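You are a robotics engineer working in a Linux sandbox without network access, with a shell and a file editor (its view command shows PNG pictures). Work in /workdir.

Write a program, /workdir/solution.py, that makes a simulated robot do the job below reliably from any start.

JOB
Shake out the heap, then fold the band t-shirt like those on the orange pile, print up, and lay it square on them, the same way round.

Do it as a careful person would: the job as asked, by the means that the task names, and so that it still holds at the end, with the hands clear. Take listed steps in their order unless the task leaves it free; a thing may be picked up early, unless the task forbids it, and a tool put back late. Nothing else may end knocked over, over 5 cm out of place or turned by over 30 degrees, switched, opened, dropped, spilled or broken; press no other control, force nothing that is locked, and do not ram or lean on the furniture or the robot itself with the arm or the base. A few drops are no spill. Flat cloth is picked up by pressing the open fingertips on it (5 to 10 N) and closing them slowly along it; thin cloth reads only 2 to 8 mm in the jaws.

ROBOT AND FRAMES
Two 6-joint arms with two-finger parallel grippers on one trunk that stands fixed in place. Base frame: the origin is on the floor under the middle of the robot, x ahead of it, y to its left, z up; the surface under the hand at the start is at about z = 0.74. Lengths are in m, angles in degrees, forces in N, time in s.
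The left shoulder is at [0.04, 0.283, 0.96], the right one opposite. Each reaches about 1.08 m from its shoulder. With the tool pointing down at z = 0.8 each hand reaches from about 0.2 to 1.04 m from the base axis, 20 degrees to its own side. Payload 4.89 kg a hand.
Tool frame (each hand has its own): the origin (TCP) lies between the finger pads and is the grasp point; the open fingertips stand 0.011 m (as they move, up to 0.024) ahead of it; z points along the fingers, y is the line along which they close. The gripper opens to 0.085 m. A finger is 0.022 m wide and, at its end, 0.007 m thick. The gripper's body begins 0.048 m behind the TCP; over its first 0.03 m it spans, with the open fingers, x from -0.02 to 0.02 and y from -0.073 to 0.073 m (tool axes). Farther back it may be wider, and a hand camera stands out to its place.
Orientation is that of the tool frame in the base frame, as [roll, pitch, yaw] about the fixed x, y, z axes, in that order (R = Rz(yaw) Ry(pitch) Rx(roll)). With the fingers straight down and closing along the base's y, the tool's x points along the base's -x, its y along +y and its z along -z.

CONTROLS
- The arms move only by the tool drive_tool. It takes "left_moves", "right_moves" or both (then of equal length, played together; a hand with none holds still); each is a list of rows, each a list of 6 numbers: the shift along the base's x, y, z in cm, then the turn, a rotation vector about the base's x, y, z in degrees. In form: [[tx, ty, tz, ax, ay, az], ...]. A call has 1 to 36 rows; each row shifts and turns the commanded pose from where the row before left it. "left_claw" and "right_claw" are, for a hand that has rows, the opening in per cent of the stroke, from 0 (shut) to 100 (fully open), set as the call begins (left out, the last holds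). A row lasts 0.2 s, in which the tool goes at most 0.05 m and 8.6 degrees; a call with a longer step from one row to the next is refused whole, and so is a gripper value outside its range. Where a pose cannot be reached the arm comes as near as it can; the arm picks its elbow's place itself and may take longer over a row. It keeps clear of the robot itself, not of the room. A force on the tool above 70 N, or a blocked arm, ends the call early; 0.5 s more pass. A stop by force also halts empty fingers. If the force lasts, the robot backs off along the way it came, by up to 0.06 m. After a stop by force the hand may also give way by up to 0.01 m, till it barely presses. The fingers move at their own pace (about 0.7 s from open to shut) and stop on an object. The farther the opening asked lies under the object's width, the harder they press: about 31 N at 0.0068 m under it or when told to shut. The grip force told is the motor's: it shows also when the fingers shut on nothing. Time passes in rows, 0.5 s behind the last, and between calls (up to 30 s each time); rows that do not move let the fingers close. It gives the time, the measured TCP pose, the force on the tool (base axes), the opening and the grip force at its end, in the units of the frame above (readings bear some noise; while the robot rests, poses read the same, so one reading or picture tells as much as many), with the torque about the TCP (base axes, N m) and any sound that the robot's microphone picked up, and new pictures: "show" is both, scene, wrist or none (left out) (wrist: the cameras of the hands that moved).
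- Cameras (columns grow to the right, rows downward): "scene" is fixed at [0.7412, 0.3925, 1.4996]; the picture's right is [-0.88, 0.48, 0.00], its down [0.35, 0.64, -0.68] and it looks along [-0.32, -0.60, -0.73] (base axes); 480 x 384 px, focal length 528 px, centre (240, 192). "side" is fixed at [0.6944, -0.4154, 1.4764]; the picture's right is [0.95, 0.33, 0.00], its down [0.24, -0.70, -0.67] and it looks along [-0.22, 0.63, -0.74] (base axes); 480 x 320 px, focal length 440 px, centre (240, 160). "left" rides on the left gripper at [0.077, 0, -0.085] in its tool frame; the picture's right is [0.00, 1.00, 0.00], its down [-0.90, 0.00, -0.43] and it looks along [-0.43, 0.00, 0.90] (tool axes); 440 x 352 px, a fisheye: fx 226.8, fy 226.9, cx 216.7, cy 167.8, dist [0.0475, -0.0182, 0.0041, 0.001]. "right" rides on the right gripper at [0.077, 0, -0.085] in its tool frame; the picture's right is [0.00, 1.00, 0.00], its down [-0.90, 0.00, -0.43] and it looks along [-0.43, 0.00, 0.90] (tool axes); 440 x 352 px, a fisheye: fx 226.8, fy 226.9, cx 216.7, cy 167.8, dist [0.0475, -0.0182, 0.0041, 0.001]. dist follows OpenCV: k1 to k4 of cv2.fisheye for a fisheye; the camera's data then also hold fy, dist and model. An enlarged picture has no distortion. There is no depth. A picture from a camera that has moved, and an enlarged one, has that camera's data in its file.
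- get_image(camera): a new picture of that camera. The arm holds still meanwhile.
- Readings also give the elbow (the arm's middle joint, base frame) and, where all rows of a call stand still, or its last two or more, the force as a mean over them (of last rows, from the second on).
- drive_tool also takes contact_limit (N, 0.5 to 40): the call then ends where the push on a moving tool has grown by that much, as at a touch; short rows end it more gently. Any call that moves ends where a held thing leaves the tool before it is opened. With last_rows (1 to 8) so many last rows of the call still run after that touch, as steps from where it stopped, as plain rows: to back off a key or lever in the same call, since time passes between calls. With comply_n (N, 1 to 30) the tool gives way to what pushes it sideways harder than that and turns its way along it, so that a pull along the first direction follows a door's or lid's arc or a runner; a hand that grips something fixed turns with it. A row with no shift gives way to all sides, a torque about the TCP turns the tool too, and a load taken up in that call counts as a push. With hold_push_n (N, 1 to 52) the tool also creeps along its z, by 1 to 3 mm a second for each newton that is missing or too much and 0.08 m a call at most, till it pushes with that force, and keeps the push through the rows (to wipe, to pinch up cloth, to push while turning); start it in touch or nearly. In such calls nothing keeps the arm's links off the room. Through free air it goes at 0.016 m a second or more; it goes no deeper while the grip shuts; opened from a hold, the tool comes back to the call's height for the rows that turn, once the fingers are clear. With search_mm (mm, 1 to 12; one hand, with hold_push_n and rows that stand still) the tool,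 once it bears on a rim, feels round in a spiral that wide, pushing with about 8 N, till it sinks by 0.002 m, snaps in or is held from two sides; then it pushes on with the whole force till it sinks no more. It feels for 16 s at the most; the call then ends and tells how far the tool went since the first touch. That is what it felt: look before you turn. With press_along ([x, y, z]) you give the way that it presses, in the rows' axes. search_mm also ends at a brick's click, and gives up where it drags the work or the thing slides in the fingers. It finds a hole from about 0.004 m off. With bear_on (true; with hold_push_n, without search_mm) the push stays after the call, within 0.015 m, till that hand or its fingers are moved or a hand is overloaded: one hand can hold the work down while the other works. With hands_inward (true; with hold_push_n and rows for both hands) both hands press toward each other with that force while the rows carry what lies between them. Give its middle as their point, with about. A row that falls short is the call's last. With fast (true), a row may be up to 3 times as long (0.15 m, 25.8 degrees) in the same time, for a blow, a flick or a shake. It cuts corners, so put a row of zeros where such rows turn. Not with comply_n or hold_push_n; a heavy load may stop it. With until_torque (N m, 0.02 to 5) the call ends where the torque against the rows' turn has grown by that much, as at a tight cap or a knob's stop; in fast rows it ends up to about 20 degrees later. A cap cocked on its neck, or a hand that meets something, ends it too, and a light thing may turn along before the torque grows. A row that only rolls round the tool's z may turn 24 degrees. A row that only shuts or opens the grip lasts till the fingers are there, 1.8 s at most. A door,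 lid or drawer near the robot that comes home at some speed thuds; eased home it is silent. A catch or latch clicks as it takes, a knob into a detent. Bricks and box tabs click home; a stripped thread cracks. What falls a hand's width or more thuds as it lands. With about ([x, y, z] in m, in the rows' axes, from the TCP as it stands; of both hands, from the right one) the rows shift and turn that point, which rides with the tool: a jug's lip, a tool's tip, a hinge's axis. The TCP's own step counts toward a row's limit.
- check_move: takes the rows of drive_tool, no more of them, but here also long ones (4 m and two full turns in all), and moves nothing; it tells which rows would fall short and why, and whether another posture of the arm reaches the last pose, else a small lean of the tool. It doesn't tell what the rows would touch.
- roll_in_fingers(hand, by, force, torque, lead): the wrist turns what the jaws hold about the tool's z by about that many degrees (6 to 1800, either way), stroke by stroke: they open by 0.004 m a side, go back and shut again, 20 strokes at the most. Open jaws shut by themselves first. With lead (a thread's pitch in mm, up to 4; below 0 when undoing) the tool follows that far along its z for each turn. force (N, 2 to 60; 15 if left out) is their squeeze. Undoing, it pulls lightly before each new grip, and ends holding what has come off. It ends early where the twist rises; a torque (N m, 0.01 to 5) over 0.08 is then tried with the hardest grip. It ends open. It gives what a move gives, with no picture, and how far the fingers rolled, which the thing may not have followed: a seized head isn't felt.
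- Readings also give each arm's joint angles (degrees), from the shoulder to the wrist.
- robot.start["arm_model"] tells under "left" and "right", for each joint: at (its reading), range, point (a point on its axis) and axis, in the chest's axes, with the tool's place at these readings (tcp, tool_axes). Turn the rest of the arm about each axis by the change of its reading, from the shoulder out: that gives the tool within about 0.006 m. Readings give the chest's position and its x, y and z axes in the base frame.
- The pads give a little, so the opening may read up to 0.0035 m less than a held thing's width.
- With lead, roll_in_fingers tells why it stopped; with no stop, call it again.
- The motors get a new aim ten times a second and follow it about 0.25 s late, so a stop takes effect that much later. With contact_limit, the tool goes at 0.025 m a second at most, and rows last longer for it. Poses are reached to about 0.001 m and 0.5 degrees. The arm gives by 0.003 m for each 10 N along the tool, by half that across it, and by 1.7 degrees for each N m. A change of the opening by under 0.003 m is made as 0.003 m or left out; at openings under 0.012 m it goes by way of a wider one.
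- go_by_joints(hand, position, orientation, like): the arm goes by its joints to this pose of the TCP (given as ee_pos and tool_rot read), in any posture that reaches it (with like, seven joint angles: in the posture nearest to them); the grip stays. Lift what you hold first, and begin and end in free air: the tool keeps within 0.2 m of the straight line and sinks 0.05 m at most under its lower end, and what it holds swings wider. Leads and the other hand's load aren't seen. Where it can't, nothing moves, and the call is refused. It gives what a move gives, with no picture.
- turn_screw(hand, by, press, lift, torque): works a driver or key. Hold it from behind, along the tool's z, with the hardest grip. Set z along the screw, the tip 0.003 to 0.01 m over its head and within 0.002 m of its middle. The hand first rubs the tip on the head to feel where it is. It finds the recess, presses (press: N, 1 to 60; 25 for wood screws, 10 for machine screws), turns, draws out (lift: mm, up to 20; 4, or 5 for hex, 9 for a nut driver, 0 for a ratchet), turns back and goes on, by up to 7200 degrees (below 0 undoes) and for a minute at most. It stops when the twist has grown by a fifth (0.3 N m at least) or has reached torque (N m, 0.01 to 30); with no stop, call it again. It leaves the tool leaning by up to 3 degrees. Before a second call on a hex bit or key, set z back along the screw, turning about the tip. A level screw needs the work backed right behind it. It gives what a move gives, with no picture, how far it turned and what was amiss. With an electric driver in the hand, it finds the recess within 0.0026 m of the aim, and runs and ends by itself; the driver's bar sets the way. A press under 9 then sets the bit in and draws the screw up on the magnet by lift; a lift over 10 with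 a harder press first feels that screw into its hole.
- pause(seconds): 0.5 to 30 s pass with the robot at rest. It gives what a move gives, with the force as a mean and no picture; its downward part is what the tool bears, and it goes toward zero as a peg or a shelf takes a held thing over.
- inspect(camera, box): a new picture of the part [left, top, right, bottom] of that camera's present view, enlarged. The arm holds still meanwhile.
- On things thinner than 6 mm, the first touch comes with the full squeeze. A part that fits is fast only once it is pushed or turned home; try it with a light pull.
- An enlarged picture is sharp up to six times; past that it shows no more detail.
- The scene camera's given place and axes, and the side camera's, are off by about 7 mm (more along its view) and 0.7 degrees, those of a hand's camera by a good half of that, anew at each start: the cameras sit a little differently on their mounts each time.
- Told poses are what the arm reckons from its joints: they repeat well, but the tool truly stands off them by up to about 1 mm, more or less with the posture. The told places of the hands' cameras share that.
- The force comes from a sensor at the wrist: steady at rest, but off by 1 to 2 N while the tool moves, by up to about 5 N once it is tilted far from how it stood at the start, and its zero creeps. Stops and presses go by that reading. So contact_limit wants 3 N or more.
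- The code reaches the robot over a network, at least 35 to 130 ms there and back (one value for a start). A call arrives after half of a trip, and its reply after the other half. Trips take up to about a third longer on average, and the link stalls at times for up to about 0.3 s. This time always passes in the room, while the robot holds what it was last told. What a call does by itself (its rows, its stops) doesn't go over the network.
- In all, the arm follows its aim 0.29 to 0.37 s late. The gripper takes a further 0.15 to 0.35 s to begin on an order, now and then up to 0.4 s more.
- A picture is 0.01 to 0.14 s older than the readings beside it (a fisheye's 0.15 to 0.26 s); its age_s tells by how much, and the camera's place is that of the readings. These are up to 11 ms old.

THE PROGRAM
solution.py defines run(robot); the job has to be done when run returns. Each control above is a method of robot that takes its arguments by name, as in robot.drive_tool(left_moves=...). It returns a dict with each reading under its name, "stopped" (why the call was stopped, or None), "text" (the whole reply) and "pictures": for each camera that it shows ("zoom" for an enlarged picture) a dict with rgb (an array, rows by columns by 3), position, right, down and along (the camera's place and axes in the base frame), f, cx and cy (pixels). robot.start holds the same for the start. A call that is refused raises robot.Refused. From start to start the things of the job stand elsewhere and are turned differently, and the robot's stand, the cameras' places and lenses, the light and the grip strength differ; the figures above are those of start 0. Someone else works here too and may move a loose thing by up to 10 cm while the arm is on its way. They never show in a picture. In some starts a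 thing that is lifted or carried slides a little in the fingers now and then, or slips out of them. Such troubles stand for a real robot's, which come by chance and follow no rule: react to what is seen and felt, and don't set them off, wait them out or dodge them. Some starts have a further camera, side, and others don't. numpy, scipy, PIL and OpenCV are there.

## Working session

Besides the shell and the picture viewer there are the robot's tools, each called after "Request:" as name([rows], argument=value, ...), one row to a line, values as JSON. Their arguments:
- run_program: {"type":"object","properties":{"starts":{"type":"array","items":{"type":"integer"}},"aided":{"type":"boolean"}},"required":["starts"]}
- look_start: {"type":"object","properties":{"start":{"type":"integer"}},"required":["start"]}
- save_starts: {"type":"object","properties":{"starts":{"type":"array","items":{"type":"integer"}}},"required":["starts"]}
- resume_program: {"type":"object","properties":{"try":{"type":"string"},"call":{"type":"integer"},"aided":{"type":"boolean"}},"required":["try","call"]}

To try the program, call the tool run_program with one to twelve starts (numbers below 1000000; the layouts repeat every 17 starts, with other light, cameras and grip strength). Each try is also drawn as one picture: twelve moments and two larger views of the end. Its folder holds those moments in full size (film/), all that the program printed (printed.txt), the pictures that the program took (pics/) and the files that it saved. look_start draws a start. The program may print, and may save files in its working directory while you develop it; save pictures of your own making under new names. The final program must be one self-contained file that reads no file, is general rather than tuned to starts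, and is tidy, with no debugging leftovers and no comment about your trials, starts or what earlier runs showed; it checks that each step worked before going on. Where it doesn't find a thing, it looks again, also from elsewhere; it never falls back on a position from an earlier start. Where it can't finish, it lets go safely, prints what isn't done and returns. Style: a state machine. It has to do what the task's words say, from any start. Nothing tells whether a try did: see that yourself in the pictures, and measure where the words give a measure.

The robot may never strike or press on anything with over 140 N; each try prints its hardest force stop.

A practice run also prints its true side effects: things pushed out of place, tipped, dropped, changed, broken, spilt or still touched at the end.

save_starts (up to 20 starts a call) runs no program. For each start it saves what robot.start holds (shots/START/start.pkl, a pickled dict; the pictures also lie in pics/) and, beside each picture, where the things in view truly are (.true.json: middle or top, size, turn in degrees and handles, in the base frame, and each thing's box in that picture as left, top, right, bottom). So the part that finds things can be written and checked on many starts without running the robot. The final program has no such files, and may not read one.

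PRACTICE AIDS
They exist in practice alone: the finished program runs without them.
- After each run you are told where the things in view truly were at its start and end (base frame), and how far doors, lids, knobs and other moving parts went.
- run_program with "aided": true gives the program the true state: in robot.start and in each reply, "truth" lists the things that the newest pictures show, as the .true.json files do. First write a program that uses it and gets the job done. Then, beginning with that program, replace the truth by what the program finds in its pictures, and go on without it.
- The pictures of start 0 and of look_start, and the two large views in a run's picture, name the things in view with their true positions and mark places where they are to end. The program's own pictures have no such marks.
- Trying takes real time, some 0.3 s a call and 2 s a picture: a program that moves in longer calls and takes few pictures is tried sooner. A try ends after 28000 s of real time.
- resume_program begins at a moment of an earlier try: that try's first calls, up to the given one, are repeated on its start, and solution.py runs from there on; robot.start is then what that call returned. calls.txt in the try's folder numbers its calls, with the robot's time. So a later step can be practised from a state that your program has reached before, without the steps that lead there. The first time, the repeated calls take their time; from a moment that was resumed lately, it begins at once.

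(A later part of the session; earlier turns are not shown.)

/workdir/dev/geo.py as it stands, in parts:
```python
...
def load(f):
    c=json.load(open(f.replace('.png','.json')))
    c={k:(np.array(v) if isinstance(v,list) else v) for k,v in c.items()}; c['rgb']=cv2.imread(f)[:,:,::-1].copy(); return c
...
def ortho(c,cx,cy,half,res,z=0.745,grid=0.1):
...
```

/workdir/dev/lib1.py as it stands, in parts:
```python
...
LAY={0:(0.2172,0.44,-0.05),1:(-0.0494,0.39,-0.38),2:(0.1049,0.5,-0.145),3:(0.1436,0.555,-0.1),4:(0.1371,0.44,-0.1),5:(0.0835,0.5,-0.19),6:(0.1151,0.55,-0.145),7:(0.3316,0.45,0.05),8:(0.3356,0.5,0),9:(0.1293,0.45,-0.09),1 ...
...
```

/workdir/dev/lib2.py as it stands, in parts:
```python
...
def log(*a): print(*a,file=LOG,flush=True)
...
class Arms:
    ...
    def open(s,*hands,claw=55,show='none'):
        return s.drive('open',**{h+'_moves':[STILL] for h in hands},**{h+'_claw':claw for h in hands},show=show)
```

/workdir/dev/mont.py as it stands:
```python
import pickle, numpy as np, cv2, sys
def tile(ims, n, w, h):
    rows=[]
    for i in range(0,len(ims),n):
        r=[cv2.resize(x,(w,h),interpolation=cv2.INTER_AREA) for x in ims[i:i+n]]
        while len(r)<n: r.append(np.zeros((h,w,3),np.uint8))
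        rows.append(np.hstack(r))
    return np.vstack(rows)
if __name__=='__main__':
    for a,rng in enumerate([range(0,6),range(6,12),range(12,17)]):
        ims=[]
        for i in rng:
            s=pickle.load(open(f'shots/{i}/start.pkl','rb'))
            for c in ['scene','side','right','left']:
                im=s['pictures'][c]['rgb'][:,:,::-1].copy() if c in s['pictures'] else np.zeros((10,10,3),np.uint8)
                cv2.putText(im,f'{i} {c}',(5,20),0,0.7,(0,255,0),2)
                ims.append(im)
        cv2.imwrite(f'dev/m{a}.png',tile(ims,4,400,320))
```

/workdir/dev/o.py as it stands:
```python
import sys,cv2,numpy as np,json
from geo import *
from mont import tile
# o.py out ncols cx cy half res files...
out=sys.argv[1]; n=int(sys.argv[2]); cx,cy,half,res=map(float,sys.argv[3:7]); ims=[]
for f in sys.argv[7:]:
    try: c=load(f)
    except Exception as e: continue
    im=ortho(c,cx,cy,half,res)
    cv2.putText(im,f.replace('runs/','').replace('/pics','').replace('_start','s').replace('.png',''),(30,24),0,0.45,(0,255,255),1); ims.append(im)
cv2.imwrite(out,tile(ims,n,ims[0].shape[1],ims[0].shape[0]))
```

View /workdir/dev/v.png

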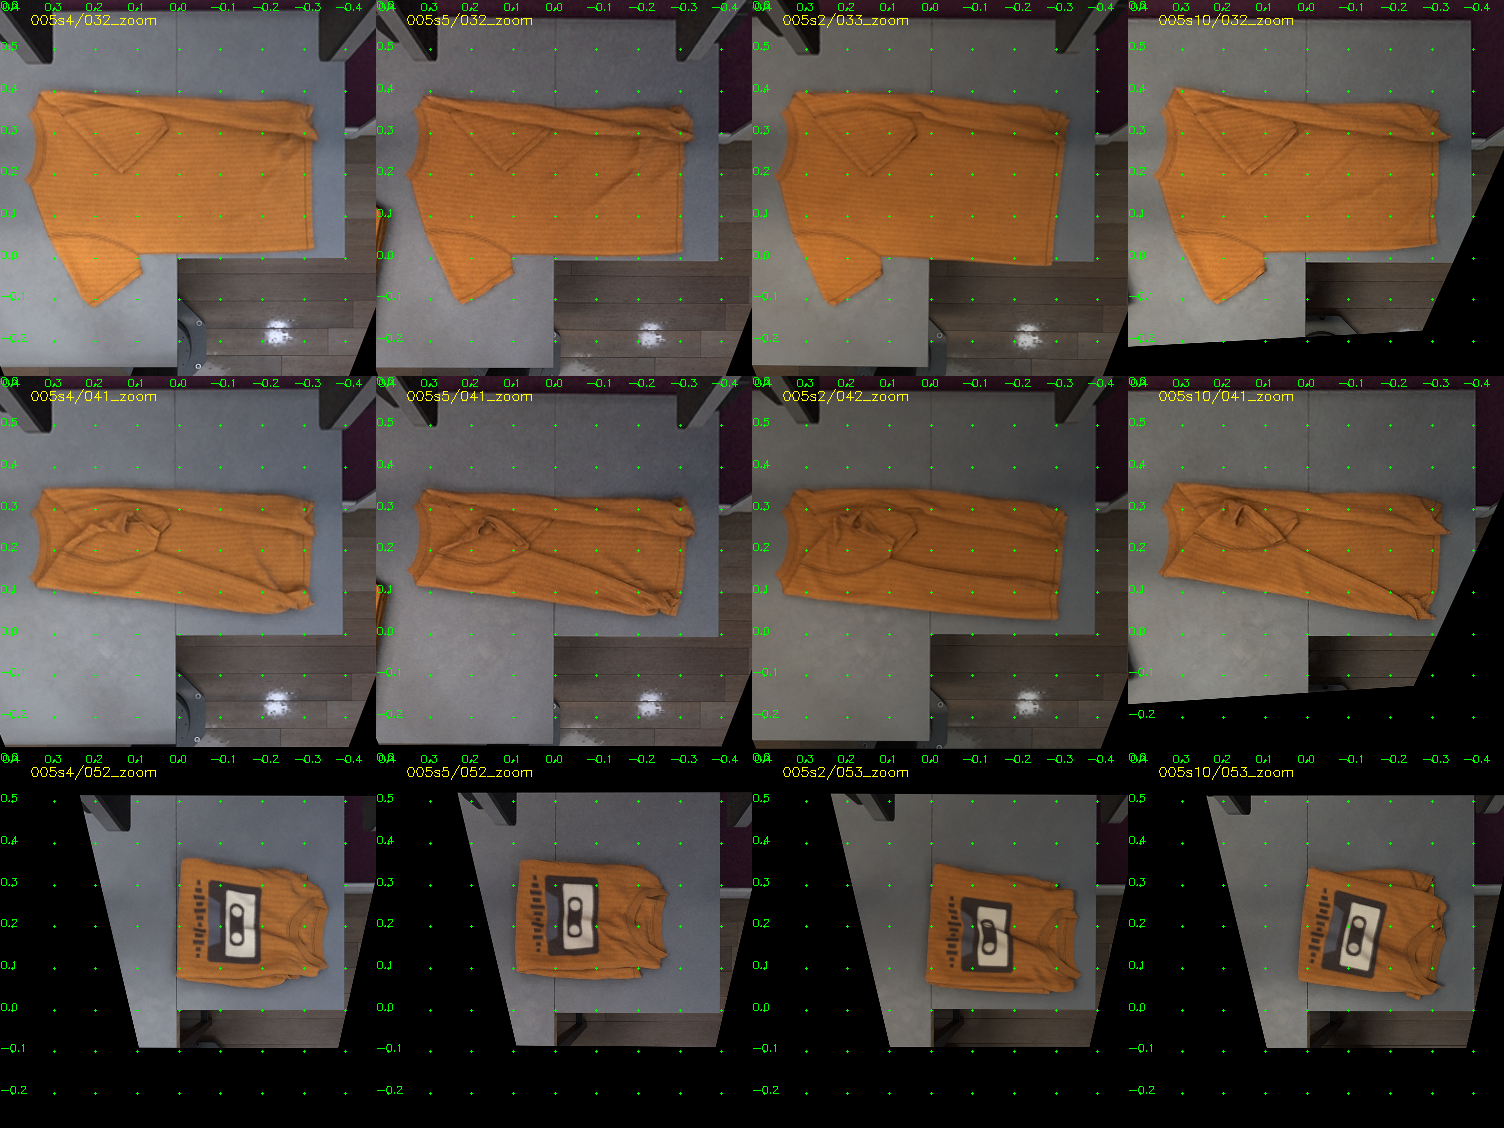

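View /workdir/dev/m0.png

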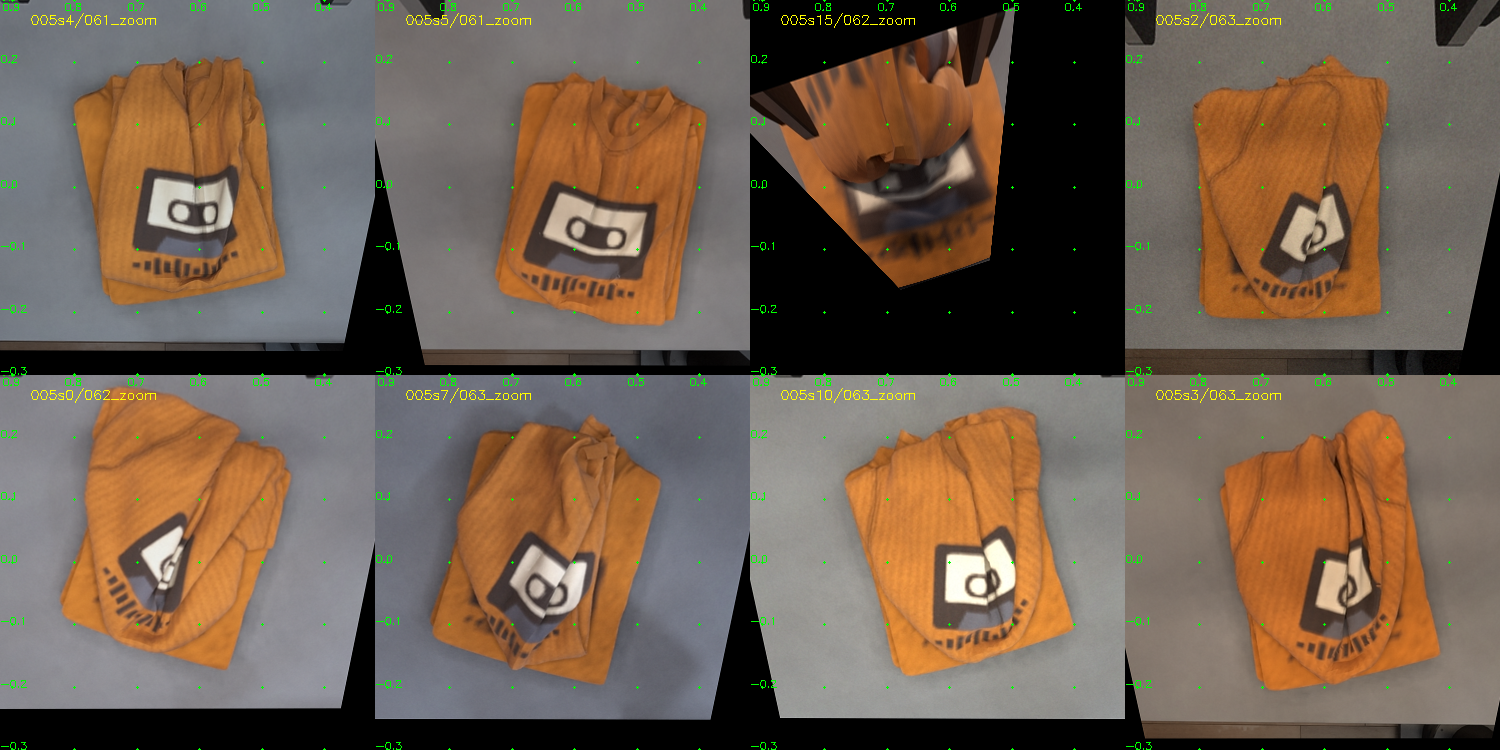

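```bash
cd /workdir/dev; cat > r1.py <<'E'
import json,numpy as np,glob,pickle
from lib1 import LAY
for k in range(17):
    T={}
    for f in glob.glob(f'../shots/{k}/pics/*.true.json'):
        for t in json.load(open(f))['things']: T[t['name']]=t
    if k==0: print([(n,{a:b for a,b in t.items() if a!='box'}) for n,t in T.items()])
    st=pickle.load(open(f'../shots/{k}/start.pkl','rb'))
    ps=[t for n,t in T.items() if 'pile' in n or 'folded' in n]
    _,X,Y=LAY[k]
    print(k,X,Y,list(st['pictures']),[(t['name'][:22],t.get('middle') or t.get('top') or t.get('centre'),t.get('turn')) for t in ps])
E
python r1.py; grep -h "^pile" ../runs/005*/log.txt
```

```text
[('band t-shirt', {'name': 'band t-shirt', 'centre': [0.707, -0.049, 0.784], 'corners': [[0.599, -0.124, 0.742], [0.776, -0.119, 0.802], [0.787, 0.034, 0.743], [0.567, 0.029, 0.747]], 'top_z': 0.884, 'own_corners': [[0.708, 0.045, 0.744], [0.725, -0.061, 0.742], [0.587, 0.043, 0.752], [0.773, 0.013, 0.741]], 'lies_open': 0.12, 'neck': [0.665, -0.156, 0.744]})]
0 0.44 -0.05 ['scene', 'right', 'left', 'side'] []
1 0.39 -0.38 ['scene', 'right', 'left', 'side'] []
2 0.5 -0.145 ['scene', 'right', 'left', 'side'] []
3 0.555 -0.1 ['scene', 'right', 'left', 'side'] [('folded band t-shirt', [0.548, 0.495, 0.769], None)]
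4 0.44 -0.1 ['scene', 'right', 'left', 'side'] []
5 0.5 -0.19 ['scene', 'right', 'left', 'side'] [('folded band t-shirt', [0.506, 0.363, 0.749], None)]
6 0.55 -0.145 ['scene', 'right', 'left', 'side'] []
7 0.45 0.05 ['scene', 'right', 'left', 'side'] []
8 0.5 0 ['scene', 'right', 'left', 'side'] [('folded band t-shirt', [0.501, 0.667, 0.769], None)]
9 0.45 -0.09 ['scene', 'right', 'left', 'side'] []
10 0.5 0.06 ['scene', 'right', 'left', 'side'] [('folded band t-shirt', [0.543, 0.66, 0.749], None)]
11 0.55 -0.05 ['scene', 'right', 'left', 'side'] [('folded band t-shirt', [0.568, 0.542, 0.769], None)]
12 0.5 0.1 ['scene', 'right', 'left', 'side'] [('folded band t-shirt', [0.473, 0.668, 0.749], None)]
13 0.45 0.06 ['scene', 'right', 'left', 'side'] []
14 0.5 -0.19 ['scene', 'right', 'left', 'side'] [('folded band t-shirt', [0.528, 0.401, 0.769], None)]
15 0.45 -0.09 ['scene', 'right', 'left', 'side'] []
16 0.64 -0.14 ['scene', 'right', 'left', 'side'] [('folded band t-shirt', [0.674, 0.418, 0.769], None)]
pile [0.47639484 0.59228381] -17.818893432617195 0.34915646774090253 0.27245017939501437
pile [0.52069067 0.64775684] 15.843080520629885 0.3496007220592765 0.27647473192640754
pile [0.45286151 0.67150775] -3.179832458496098 0.3547862434747494 0.28056736229368473
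pile [0.46599994 0.72399988] -0.0 0.354 0.276
pile [0.478      0.57250006] 18.434947967529297 0.3538588711784353 0.279861572995718
pile [0.47160553 0.50735468] 1.3019527196884155 0.34981875688186387 0.2734748348468764
pile [0.54350885 0.50140445] 12.380756378173828 0.35713108474483585 0.283303506360127
pile [0.44773486 0.53633557] 10.007979393005373 0.3501774474637515 0.2740594720713422
pile [0.4848811  0.36641351] -8.972625732421875 0.35356715482960116 0.27808127100301544
pile [0.46725476 0.69886084] -15.42216491699219 0.3571093989304265 0.2786271131221959
pile [0.49143414 0.67638361] -5.079605102539069 0.3583205329563458 0.28248620123920753
pile [0.45881238 0.57280396] 17.65012550354004 0.35227933603349754 0.27808106838267294
```

```bash
cd /workdir; python dev/o.py dev/v.png 4 0.6 0.25 0.85 0.0044 runs/005_start{4,5,12,3}/pics/001_right.png runs/005_start{4,5,12,3}/pics/001_left.png shots/{1,16}/pics/000_{right,left}.png; python dev/o.py dev/m0.png 4 0.72 -0.1 0.3 0.0016 runs/005_start{0,2,3,4,5,7,8,9,10,12,13,15}/pics/001_right.png
for k in $(seq 0 16); do python - <<E
import json,glob,numpy as np
for f in glob.glob('shots/$k/pics/*.true.json'):
    t=[t for t in json.load(open(f))['things'] if t['name']=='band t-shirt']
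    if t:
        t=t[0]; d=np.array(t['own_corners'][2])-t['centre']; print($k,t['centre'],round(np.degrees(np.arctan2(d[1],d[0]))),np.round(np.linalg.norm(d[:2]),3),t['top_z']); break
E
done
```

```text
0 [0.707, -0.049, 0.784] 143 0.151 0.884
1 [0.528, -0.536, 0.784] 80 0.151 0.884
2 [0.713, -0.058, 0.784] 172 0.151 0.885
3 [0.765, -0.018, 0.784] 170 0.151 0.885
4 [0.692, -0.106, 0.784] 134 0.151 0.885
5 [0.719, -0.175, 0.784] 153 0.152 0.884
6 [0.741, -0.156, 0.784] 140 0.152 0.884
7 [0.706, 0.147, 0.784] 155 0.152 0.885
8 [0.696, 0.008, 0.784] 155 0.152 0.885
9 [0.705, -0.084, 0.784] 154 0.152 0.884
10 [0.727, 0.054, 0.784] 149 0.151 0.885
11 [0.778, 0.04, 0.784] 160 0.151 0.884
12 [0.727, 0.117, 0.784] 138 0.152 0.884
13 [0.681, 0.043, 0.784] 145 0.152 0.885
14 [0.68, -0.201, 0.784] 166 0.152 0.884
15 [0.693, -0.076, 0.784] 172 0.152 0.885
16 [0.825, -0.162, 0.784] 136 0.151 0.885
```

View /workdir/dev/v.png

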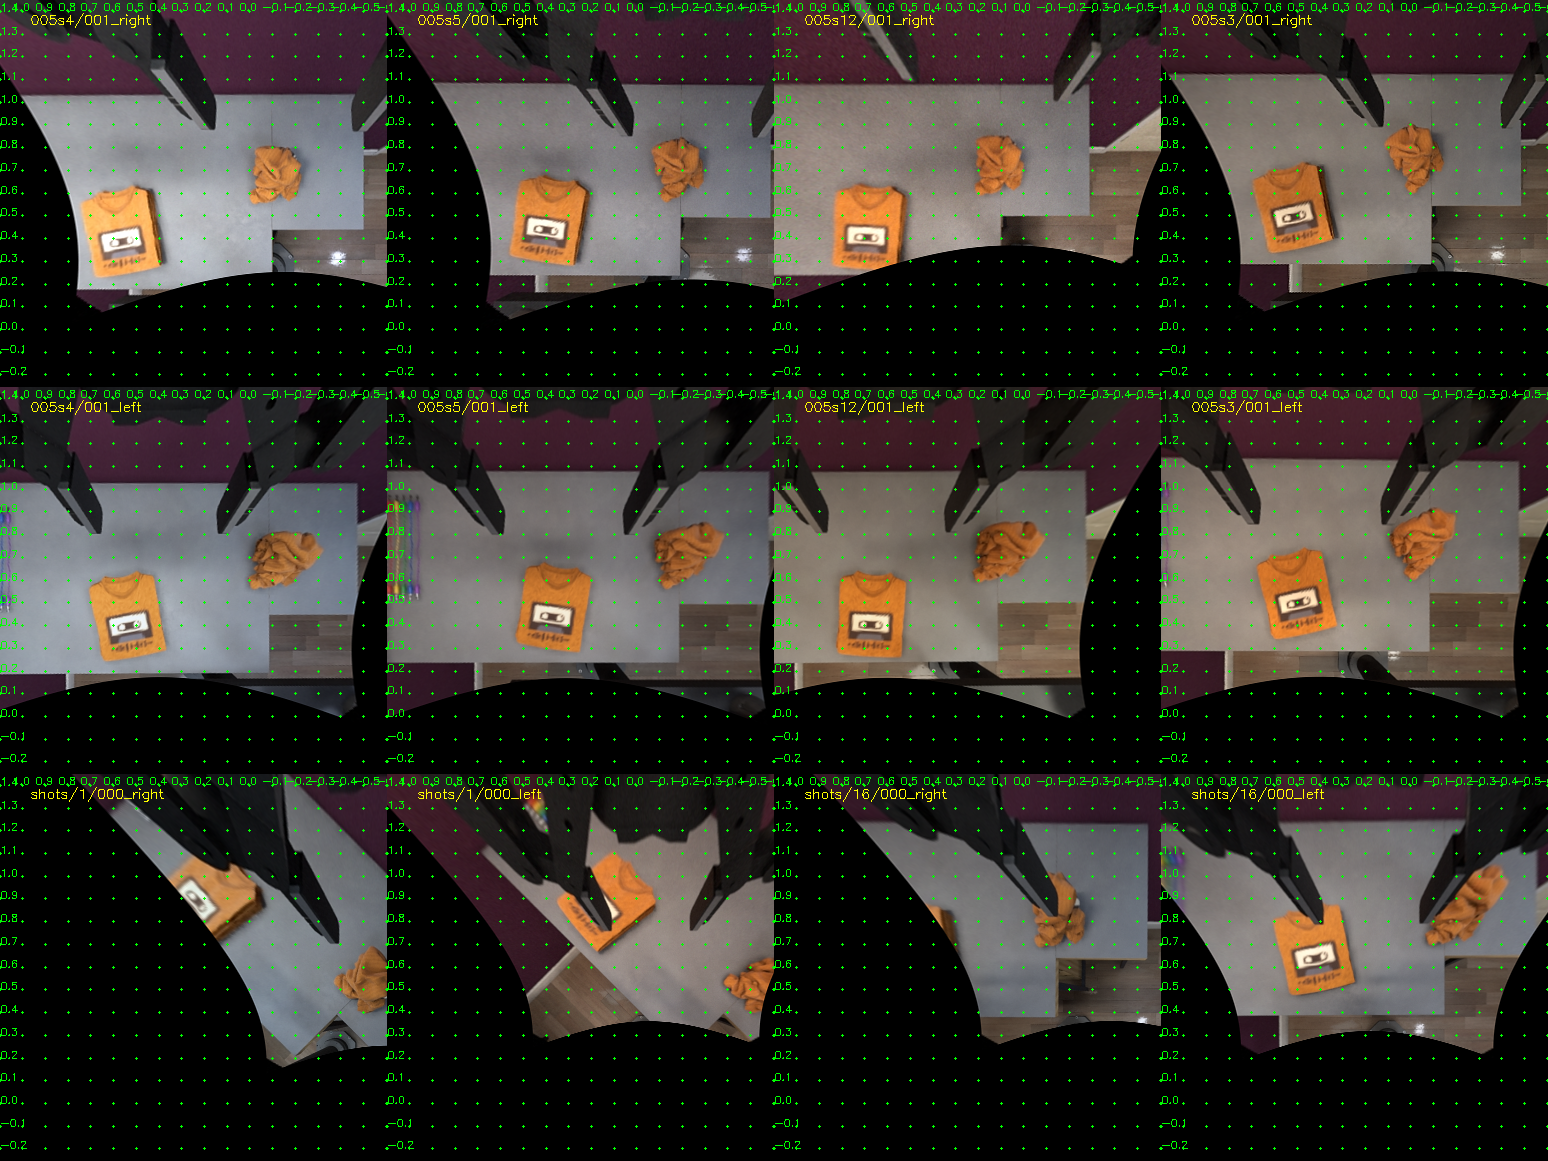

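View /workdir/dev/m0.png

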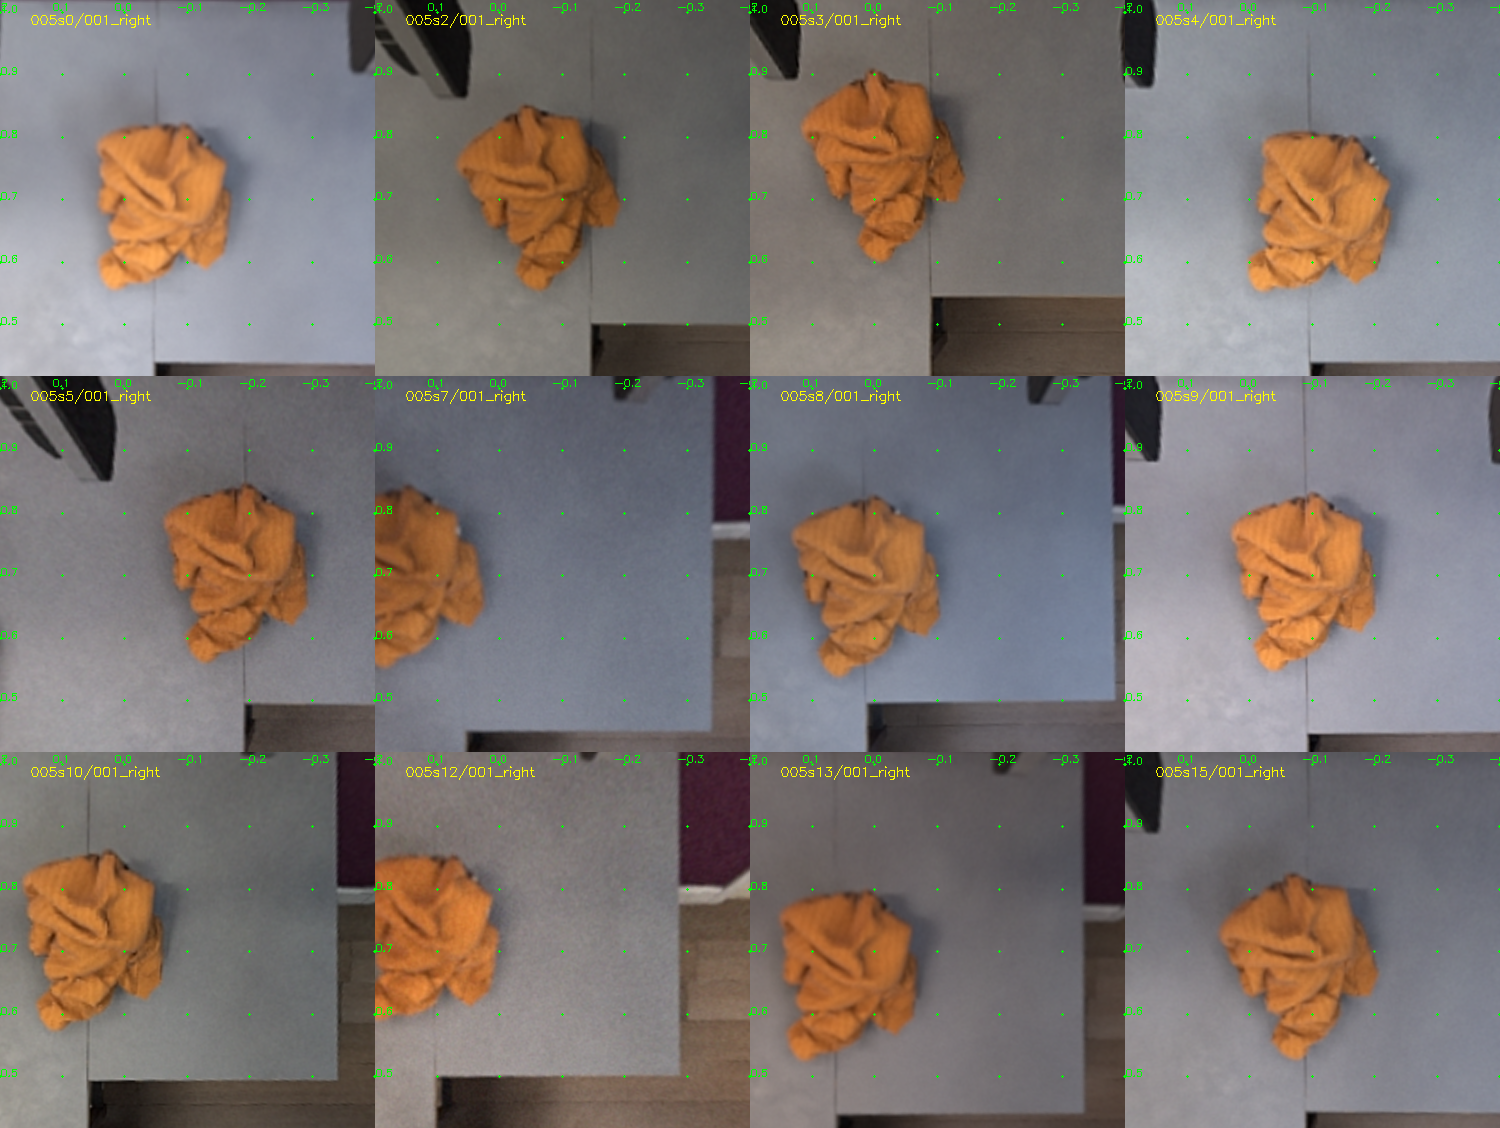

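```bash
cd /workdir/dev; cat > t1.py <<'E'
import sys,re,glob,ast,cv2,numpy as np
from geo import *
from mont import tile
from lib1 import LAY
def truth(run,k,tag):
    L=open(f'../runs/{run}_start{k}/log.txt').read().split('\n')
    for i,l in enumerate(L):
        if re.match(r'\[\d+\] '+tag,l):
            for j in (1,2):
                if L[i+j].strip().startswith('T {'): return ast.literal_eval(L[i+j].strip()[2:])
if __name__=='__main__':
  ks=[0,2,3,4,5,7,8,9,10,12,13,15]
  for name,tag,cam,idx,(u,v),half,res in (('m0','tail','right',2,(0.2,0.22),0.25,0.0013),('m1','look','left',None,(0.25,0.13),0.48,0.0025)):
    ims=[]
    for k in ks:
        fs=sorted(glob.glob(f'../runs/005_start{k}/pics/*_{cam}.png')); f=fs[idx] if idx else fs[4]
        c=load(f); _,X,Y=LAY[k]; T=truth('005',k,tag); cx,cy=X+u,(Y+v if name=='m1' else 0.12)
        im=ortho(c,cx,cy,half,res)
        for j,p in enumerate(T['own_corners']+[T['neck']]):
            q=(int((cy+half-p[1])/res),int((cx+half-p[0])/res)); cv2.circle(im,q,3,(255,0,0),-1); cv2.putText(im,['Hb','Ha','Sa','Sb','N'][j],q,0,0.45,(255,255,255))
        cv2.putText(im,f[8:],(30,24),0,0.45,(0,255,255),1); ims.append(im)
    cv2.imwrite(name+'.png',tile(ims,4,ims[0].shape[1],ims[0].shape[0]))
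E
python t1.py
```

```text
(no output)
```

View /workdir/dev/m0.png

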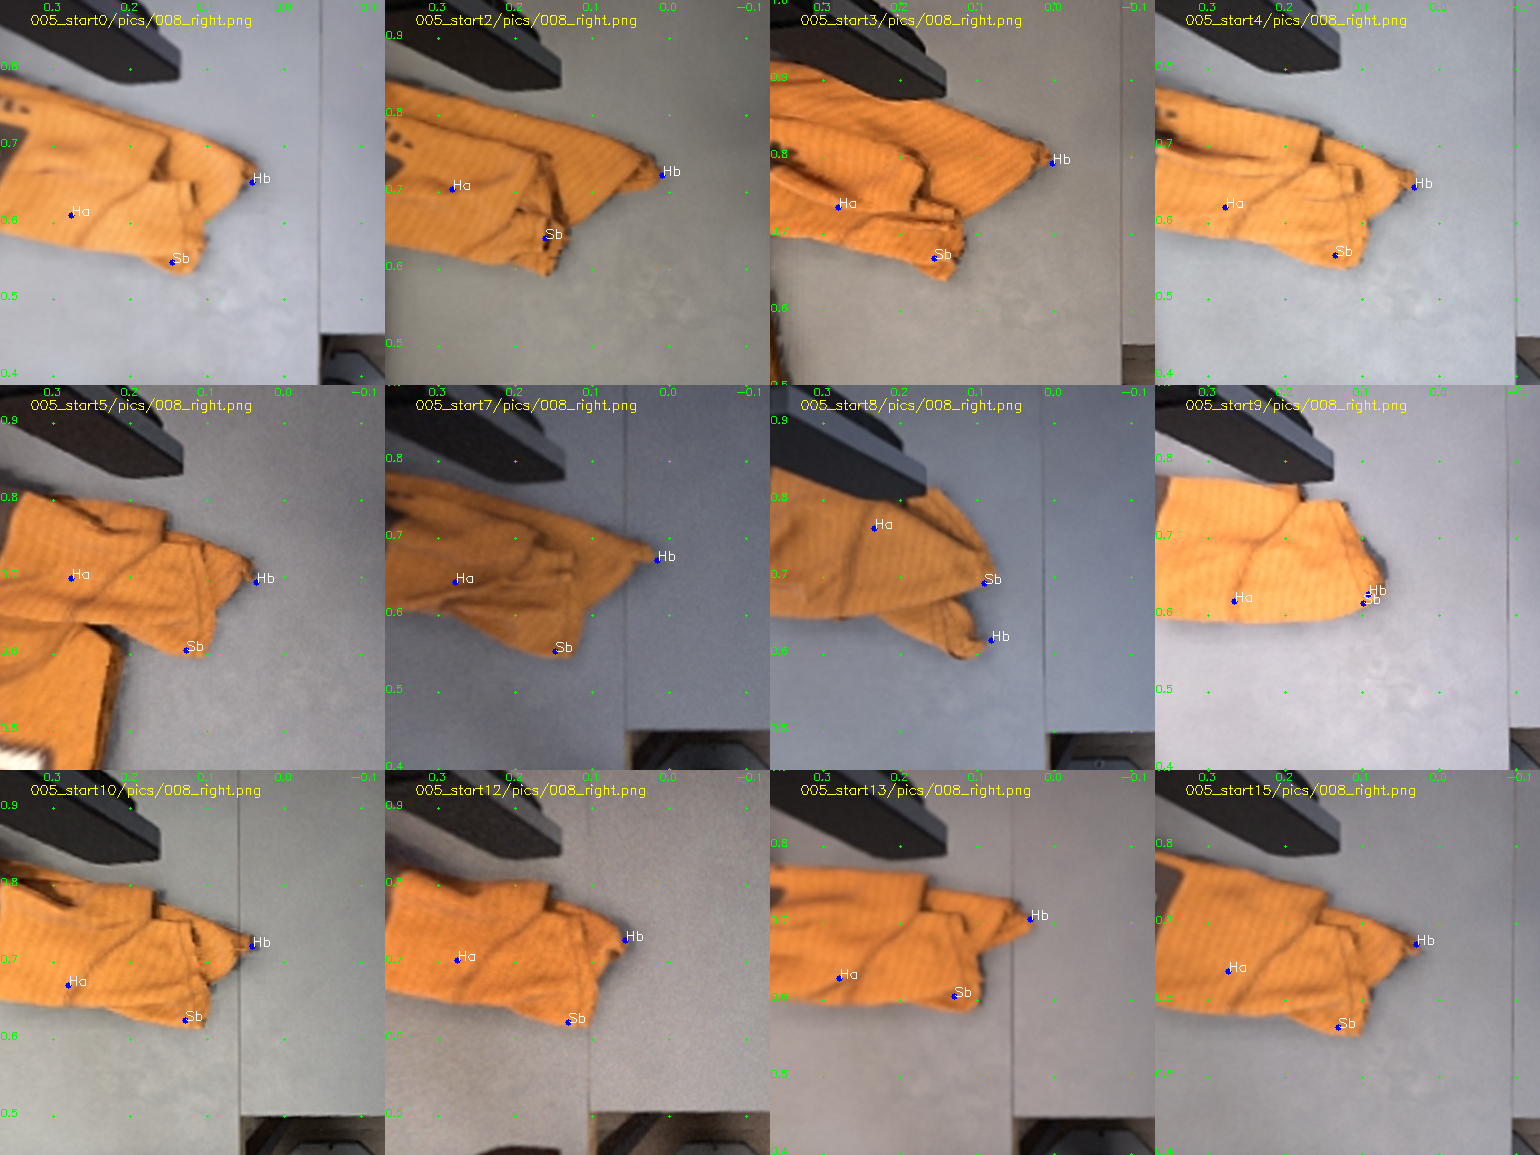

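View /workdir/dev/m1.png

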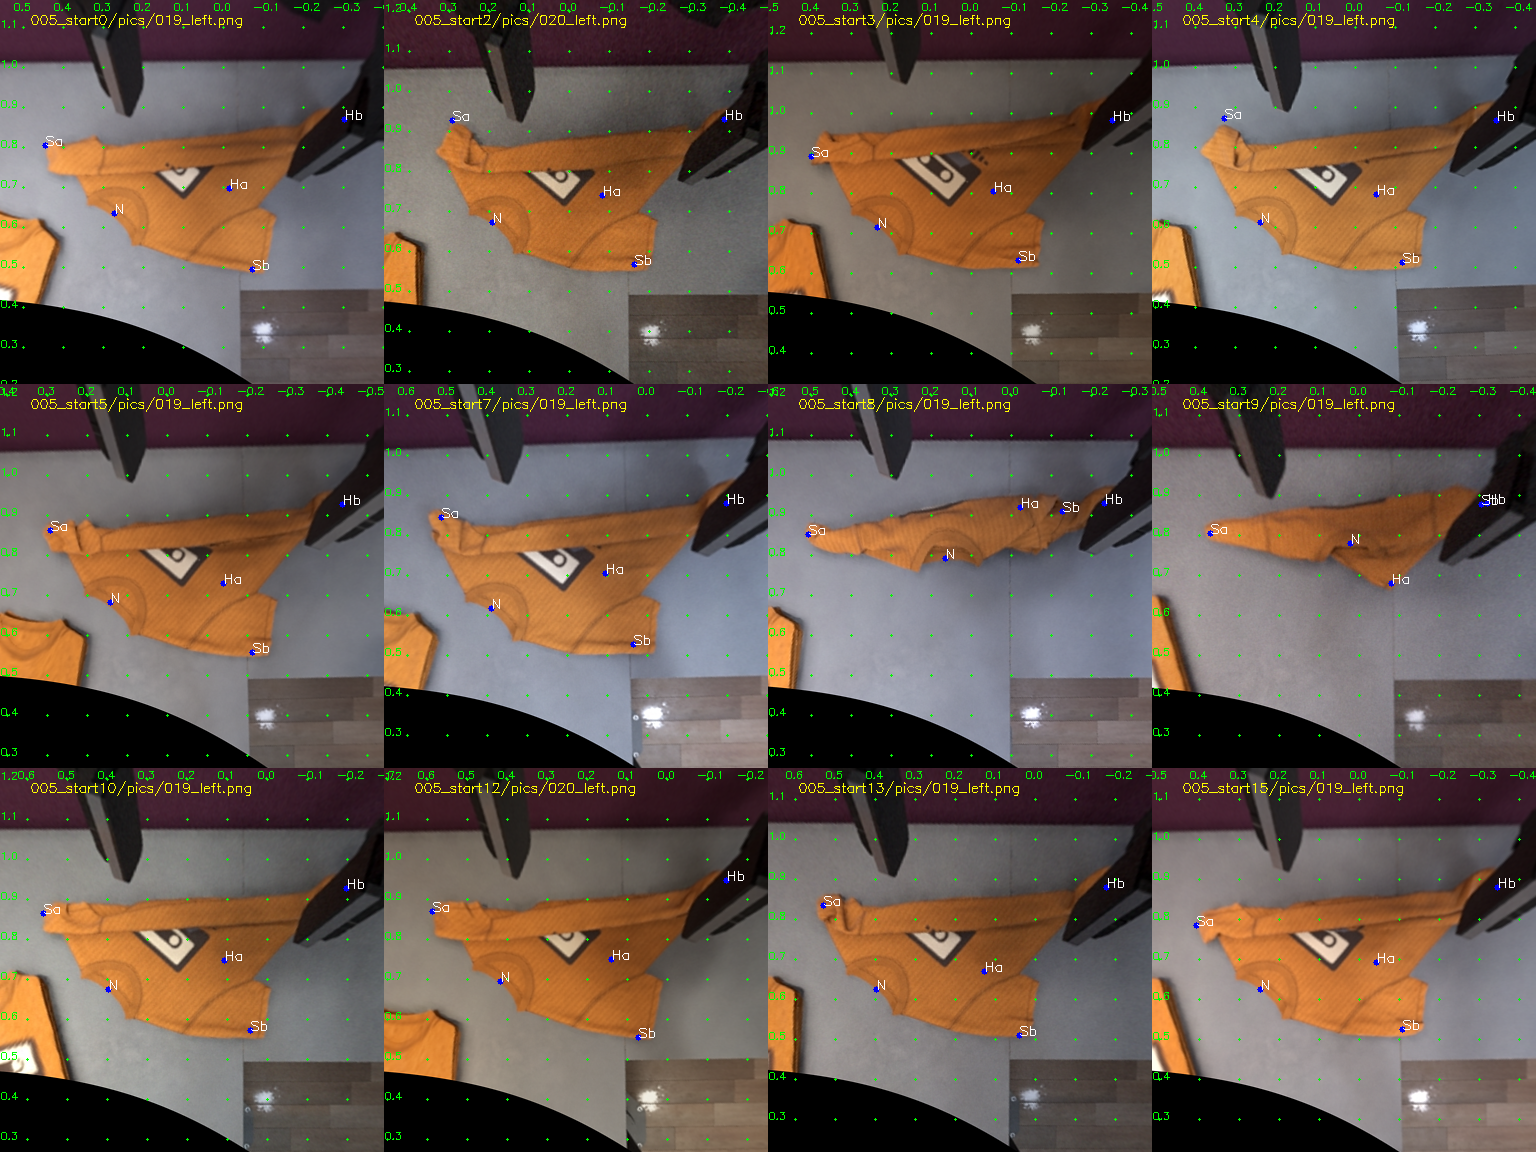

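```bash
cd /workdir; cut -c1-230 runs/005_start12/log.txt | grep -v "T {" | sed -n 1,32p; cat runs/005_start12/calls.txt | head -5 | cut -c1-200; cat runs/005_start4/pics/001_left.json; cat runs/005_start4/pics/032_zoom.json
```

```text
12 ('across', 'one', 'L', 'across')
[1] survey n3 clk 1.8 (+1.8) real 5 | l [0.5538, 0.6001, 1.305] e0 F[0.0, -1.0, -0.2] op 0.0851 ff 0.1 | r [0.5985, 0.0456, 1.3086] e0 F[-0.3, -0.1, 0.4] op 0.0851 ff 0.1 
pile [0.45286151 0.67150775] -3.179832458496098 0.3547862434747494 0.28056736229368473
  pinch {'left': [0.625, 0.209, 0.74, -42.071, 0.0]}
[2] over n6 clk 3.8 (+2.0) real 2 | l [0.6249, 0.209, 0.8335] e0 F[0.5, 0.0, 0.5] op 0.0471 ff 0.1 | r [0.4999, -0.5501, 1.173] e0 F[-0.2, -1.3, -0.3] op 0.0851 ff 0.0 
[3] down n4 clk 5.4 (+1.6) real 26 | l [0.6258, 0.209, 0.7652] e2 F[-0.7, 0.0, 5.1] op 0.0479 ff 0.8 
[4] close n1 clk 7.8 (+2.4) real 82 | l [0.6266, 0.2087, 0.7671] e4 F[-0.5, -1.1, 11.6] op 0.003 ff 21.3 
[5] lift n11 clk 10.9 (+3.1) real 112 | l [0.6148, -0.0467, 1.5729] e0 F[1.5, 4.2, -1.3] op 0.003 ff 21.7 
[6] tail n10 clk 14.0 (+3.1) real 81 | l [0.7805, 0.5603, 1.173] e1 F[0.3, -0.6, -0.3] op 0.003 ff 20.7 | r [0.6298, -0.0356, 1.145] e0 F[0.1, -0.8, 0.2] op 0.0851 ff 0.0 
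  pinch {'right': [0.731, 0.075, 0.74, 84.21, 0.0]}
[7] over n4 clk 15.8 (+1.8) real 29 | r [0.7311, 0.075, 0.833] e0 F[0.2, 0.0, 0.9] op 0.0471 ff 0.0 
[8] down n4 clk 17.4 (+1.6) real 24 | r [0.7313, 0.0747, 0.7665] e3 F[-0.8, -1.3, 7.3] op 0.0479 ff 1.1 
[9] close n1 clk 23.2 (+5.8) real 135 | r [0.7314, 0.0754, 0.7697] e7 F[-1.1, 0.2, 12.2] op 0.008 ff 7.0 
[10] diag n8 clk 25.8 (+2.6) real 51 | l [0.6004, 0.5798, 1.3032] e0 F[0.1, -0.9, -0.6] op 0.003 ff 20.7 | r [0.6002, -0.1401, 1.3034] e0 F[-0.2, 0.8, -0.2] op 0.0068 ff 4.2 
[11] stretch n1 clk 28.3 (+2.5) real 35 STOP stopped in row 1 (right hand): the force on the tool changed by as much as was asked; the commanded pose now lies on the row's line, as far along as t | l [0.6, 0.6149, 1.3025] e5 F[-0.
span 0.7895759311402931
[12] lay diag n12 clk 31.6 (+3.3) real 92 | l [0.861, 0.5406, 0.8447] e2 F[0.0, 0.2, -0.1] op 0.003 ff 21.0 | r [0.9276, -0.1218, 0.8074] e2 F[0.1, -0.1, -0.8] op 0.0065 ff 4.2 
[13] open n1 clk 33.9 (+2.3) real 49 | l [0.8609, 0.5404, 0.844] e1 F[0.1, -0.1, 0.0] op 0.0471 ff 0.0 
[14] look n7 clk 36.2 (+2.3) real 47 | l [0.6515, 0.2498, 1.1735] e1 F[-0.4, -0.1, 0.2] op 0.0851 ff 0.0 
shoulder edge 0.03850633643505841
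  pinch {'left': [0.625, 0.302, 0.74, -57.172, 0.0]}
[15] over n4 clk 37.8 (+1.6) real 33 | l [0.6244, 0.3025, 0.8339] e1 F[0.6, 0.0, 0.5] op 0.0471 ff 0.1 
[16] down n4 clk 39.4 (+1.6) real 34 | l [0.6257, 0.3016, 0.7634] e1 F[-0.7, 0.2, 5.2] op 0.0475 ff 1.3 
[17] close n1 clk 42.2 (+2.8) real 68 | l [0.6267, 0.3019, 0.7662] e3 F[2.2, 1.0, 9.3] op 0.0042 ff 20.7 
[18] side n10 clk 45.5 (+3.3) real 82 | l [0.5499, 0.3545, 1.3118] e1 F[0.1, -0.6, -0.7] op 0.0034 ff 21.1 | r [0.5489, -0.1563, 1.395] e1 F[-0.7, 0.2, -0.8] op 0.0065 ff 4.7 
[19] stretch n2 clk 48.6 (+3.1) real 116 STOP stopped in row 2 (right hand): the force on the tool changed by as much as was asked; the commanded pose now lies on the row's line, as far along as t | l [0.5508, 0.4061, 1.311] e14 F
span 0.6127182788352227
[20] shake n11 clk 51.6 (+3.0) real 93 | l [0.3092, 0.4022, 1.3141] e2 F[0.3, 0.0, -1.0] op 0.0042 ff 20.7 | r [0.31, -0.2033, 1.3931] e0 F[-0.4, -0.6, 0.0] op 0.0 ff 17.1 
[21] lay n18 clk 56.0 (+4.4) real 96 | l [0.8797, 0.4022, 0.7751] e2 F[-0.5, -0.1, 0.9] op 0.0042 ff 20.5 | r [0.8059, -0.2034, 0.7811] e1 F[-0.6, -0.3, 0.2] op 0.0 ff 17.3 
[22] open n1 clk 58.5 (+2.5) real 43 | l [0.8796, 0.4021, 0.7741] e1 F[0.0, -0.3, 0.5] op 0.0464 ff 0.0 | r [0.8057, -0.2032, 0.7806] e1 F[0.0, -0.5, 0.3] op 0.0464 ff 0.1 
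[23] look n8 clk 61.1 (+2.6) real 20 | l [0.6005, 0.5197, 1.2725] e1 F[0.5, -0.2, -0.1] op 0.0851 ff 0.0 | r [0.5955, 0.0958, 1.3093] e0 F[-0.8, -0.9, -0.6] op 0.0851 ff 0.1 
[24] zoom right
1 1.8 s drive_tool
2 3.8 s drive_tool
3 5.4 s drive_tool
4 7.8 s drive_tool
5 10.9 s drive_tool
{"position": [0.4926, 0.3992, 1.4014], "right": [0.0006, 1.0, -0.0012], "down": [0.962, -0.0002, 0.273], "along": [0.273, -0.0012, -0.962], "f": 226.8, "cx": 216.7, "cy": 167.8, "fy": 226.9, "dist": [0.0475, -0.0182, 0.0041, 0.001], "model": "fisheye", "age_s": 0.239}{"position": [0.4623, -0.1004, 1.3868], "right": [-0.0012, 1.0, -0.0046], "down": [0.9006, 0.0031, 0.4345], "along": [0.4345, -0.0036, -0.9006], "f": 237.4, "cx": 213.0, "cy": 297.8, "age_s": 0.217}
```

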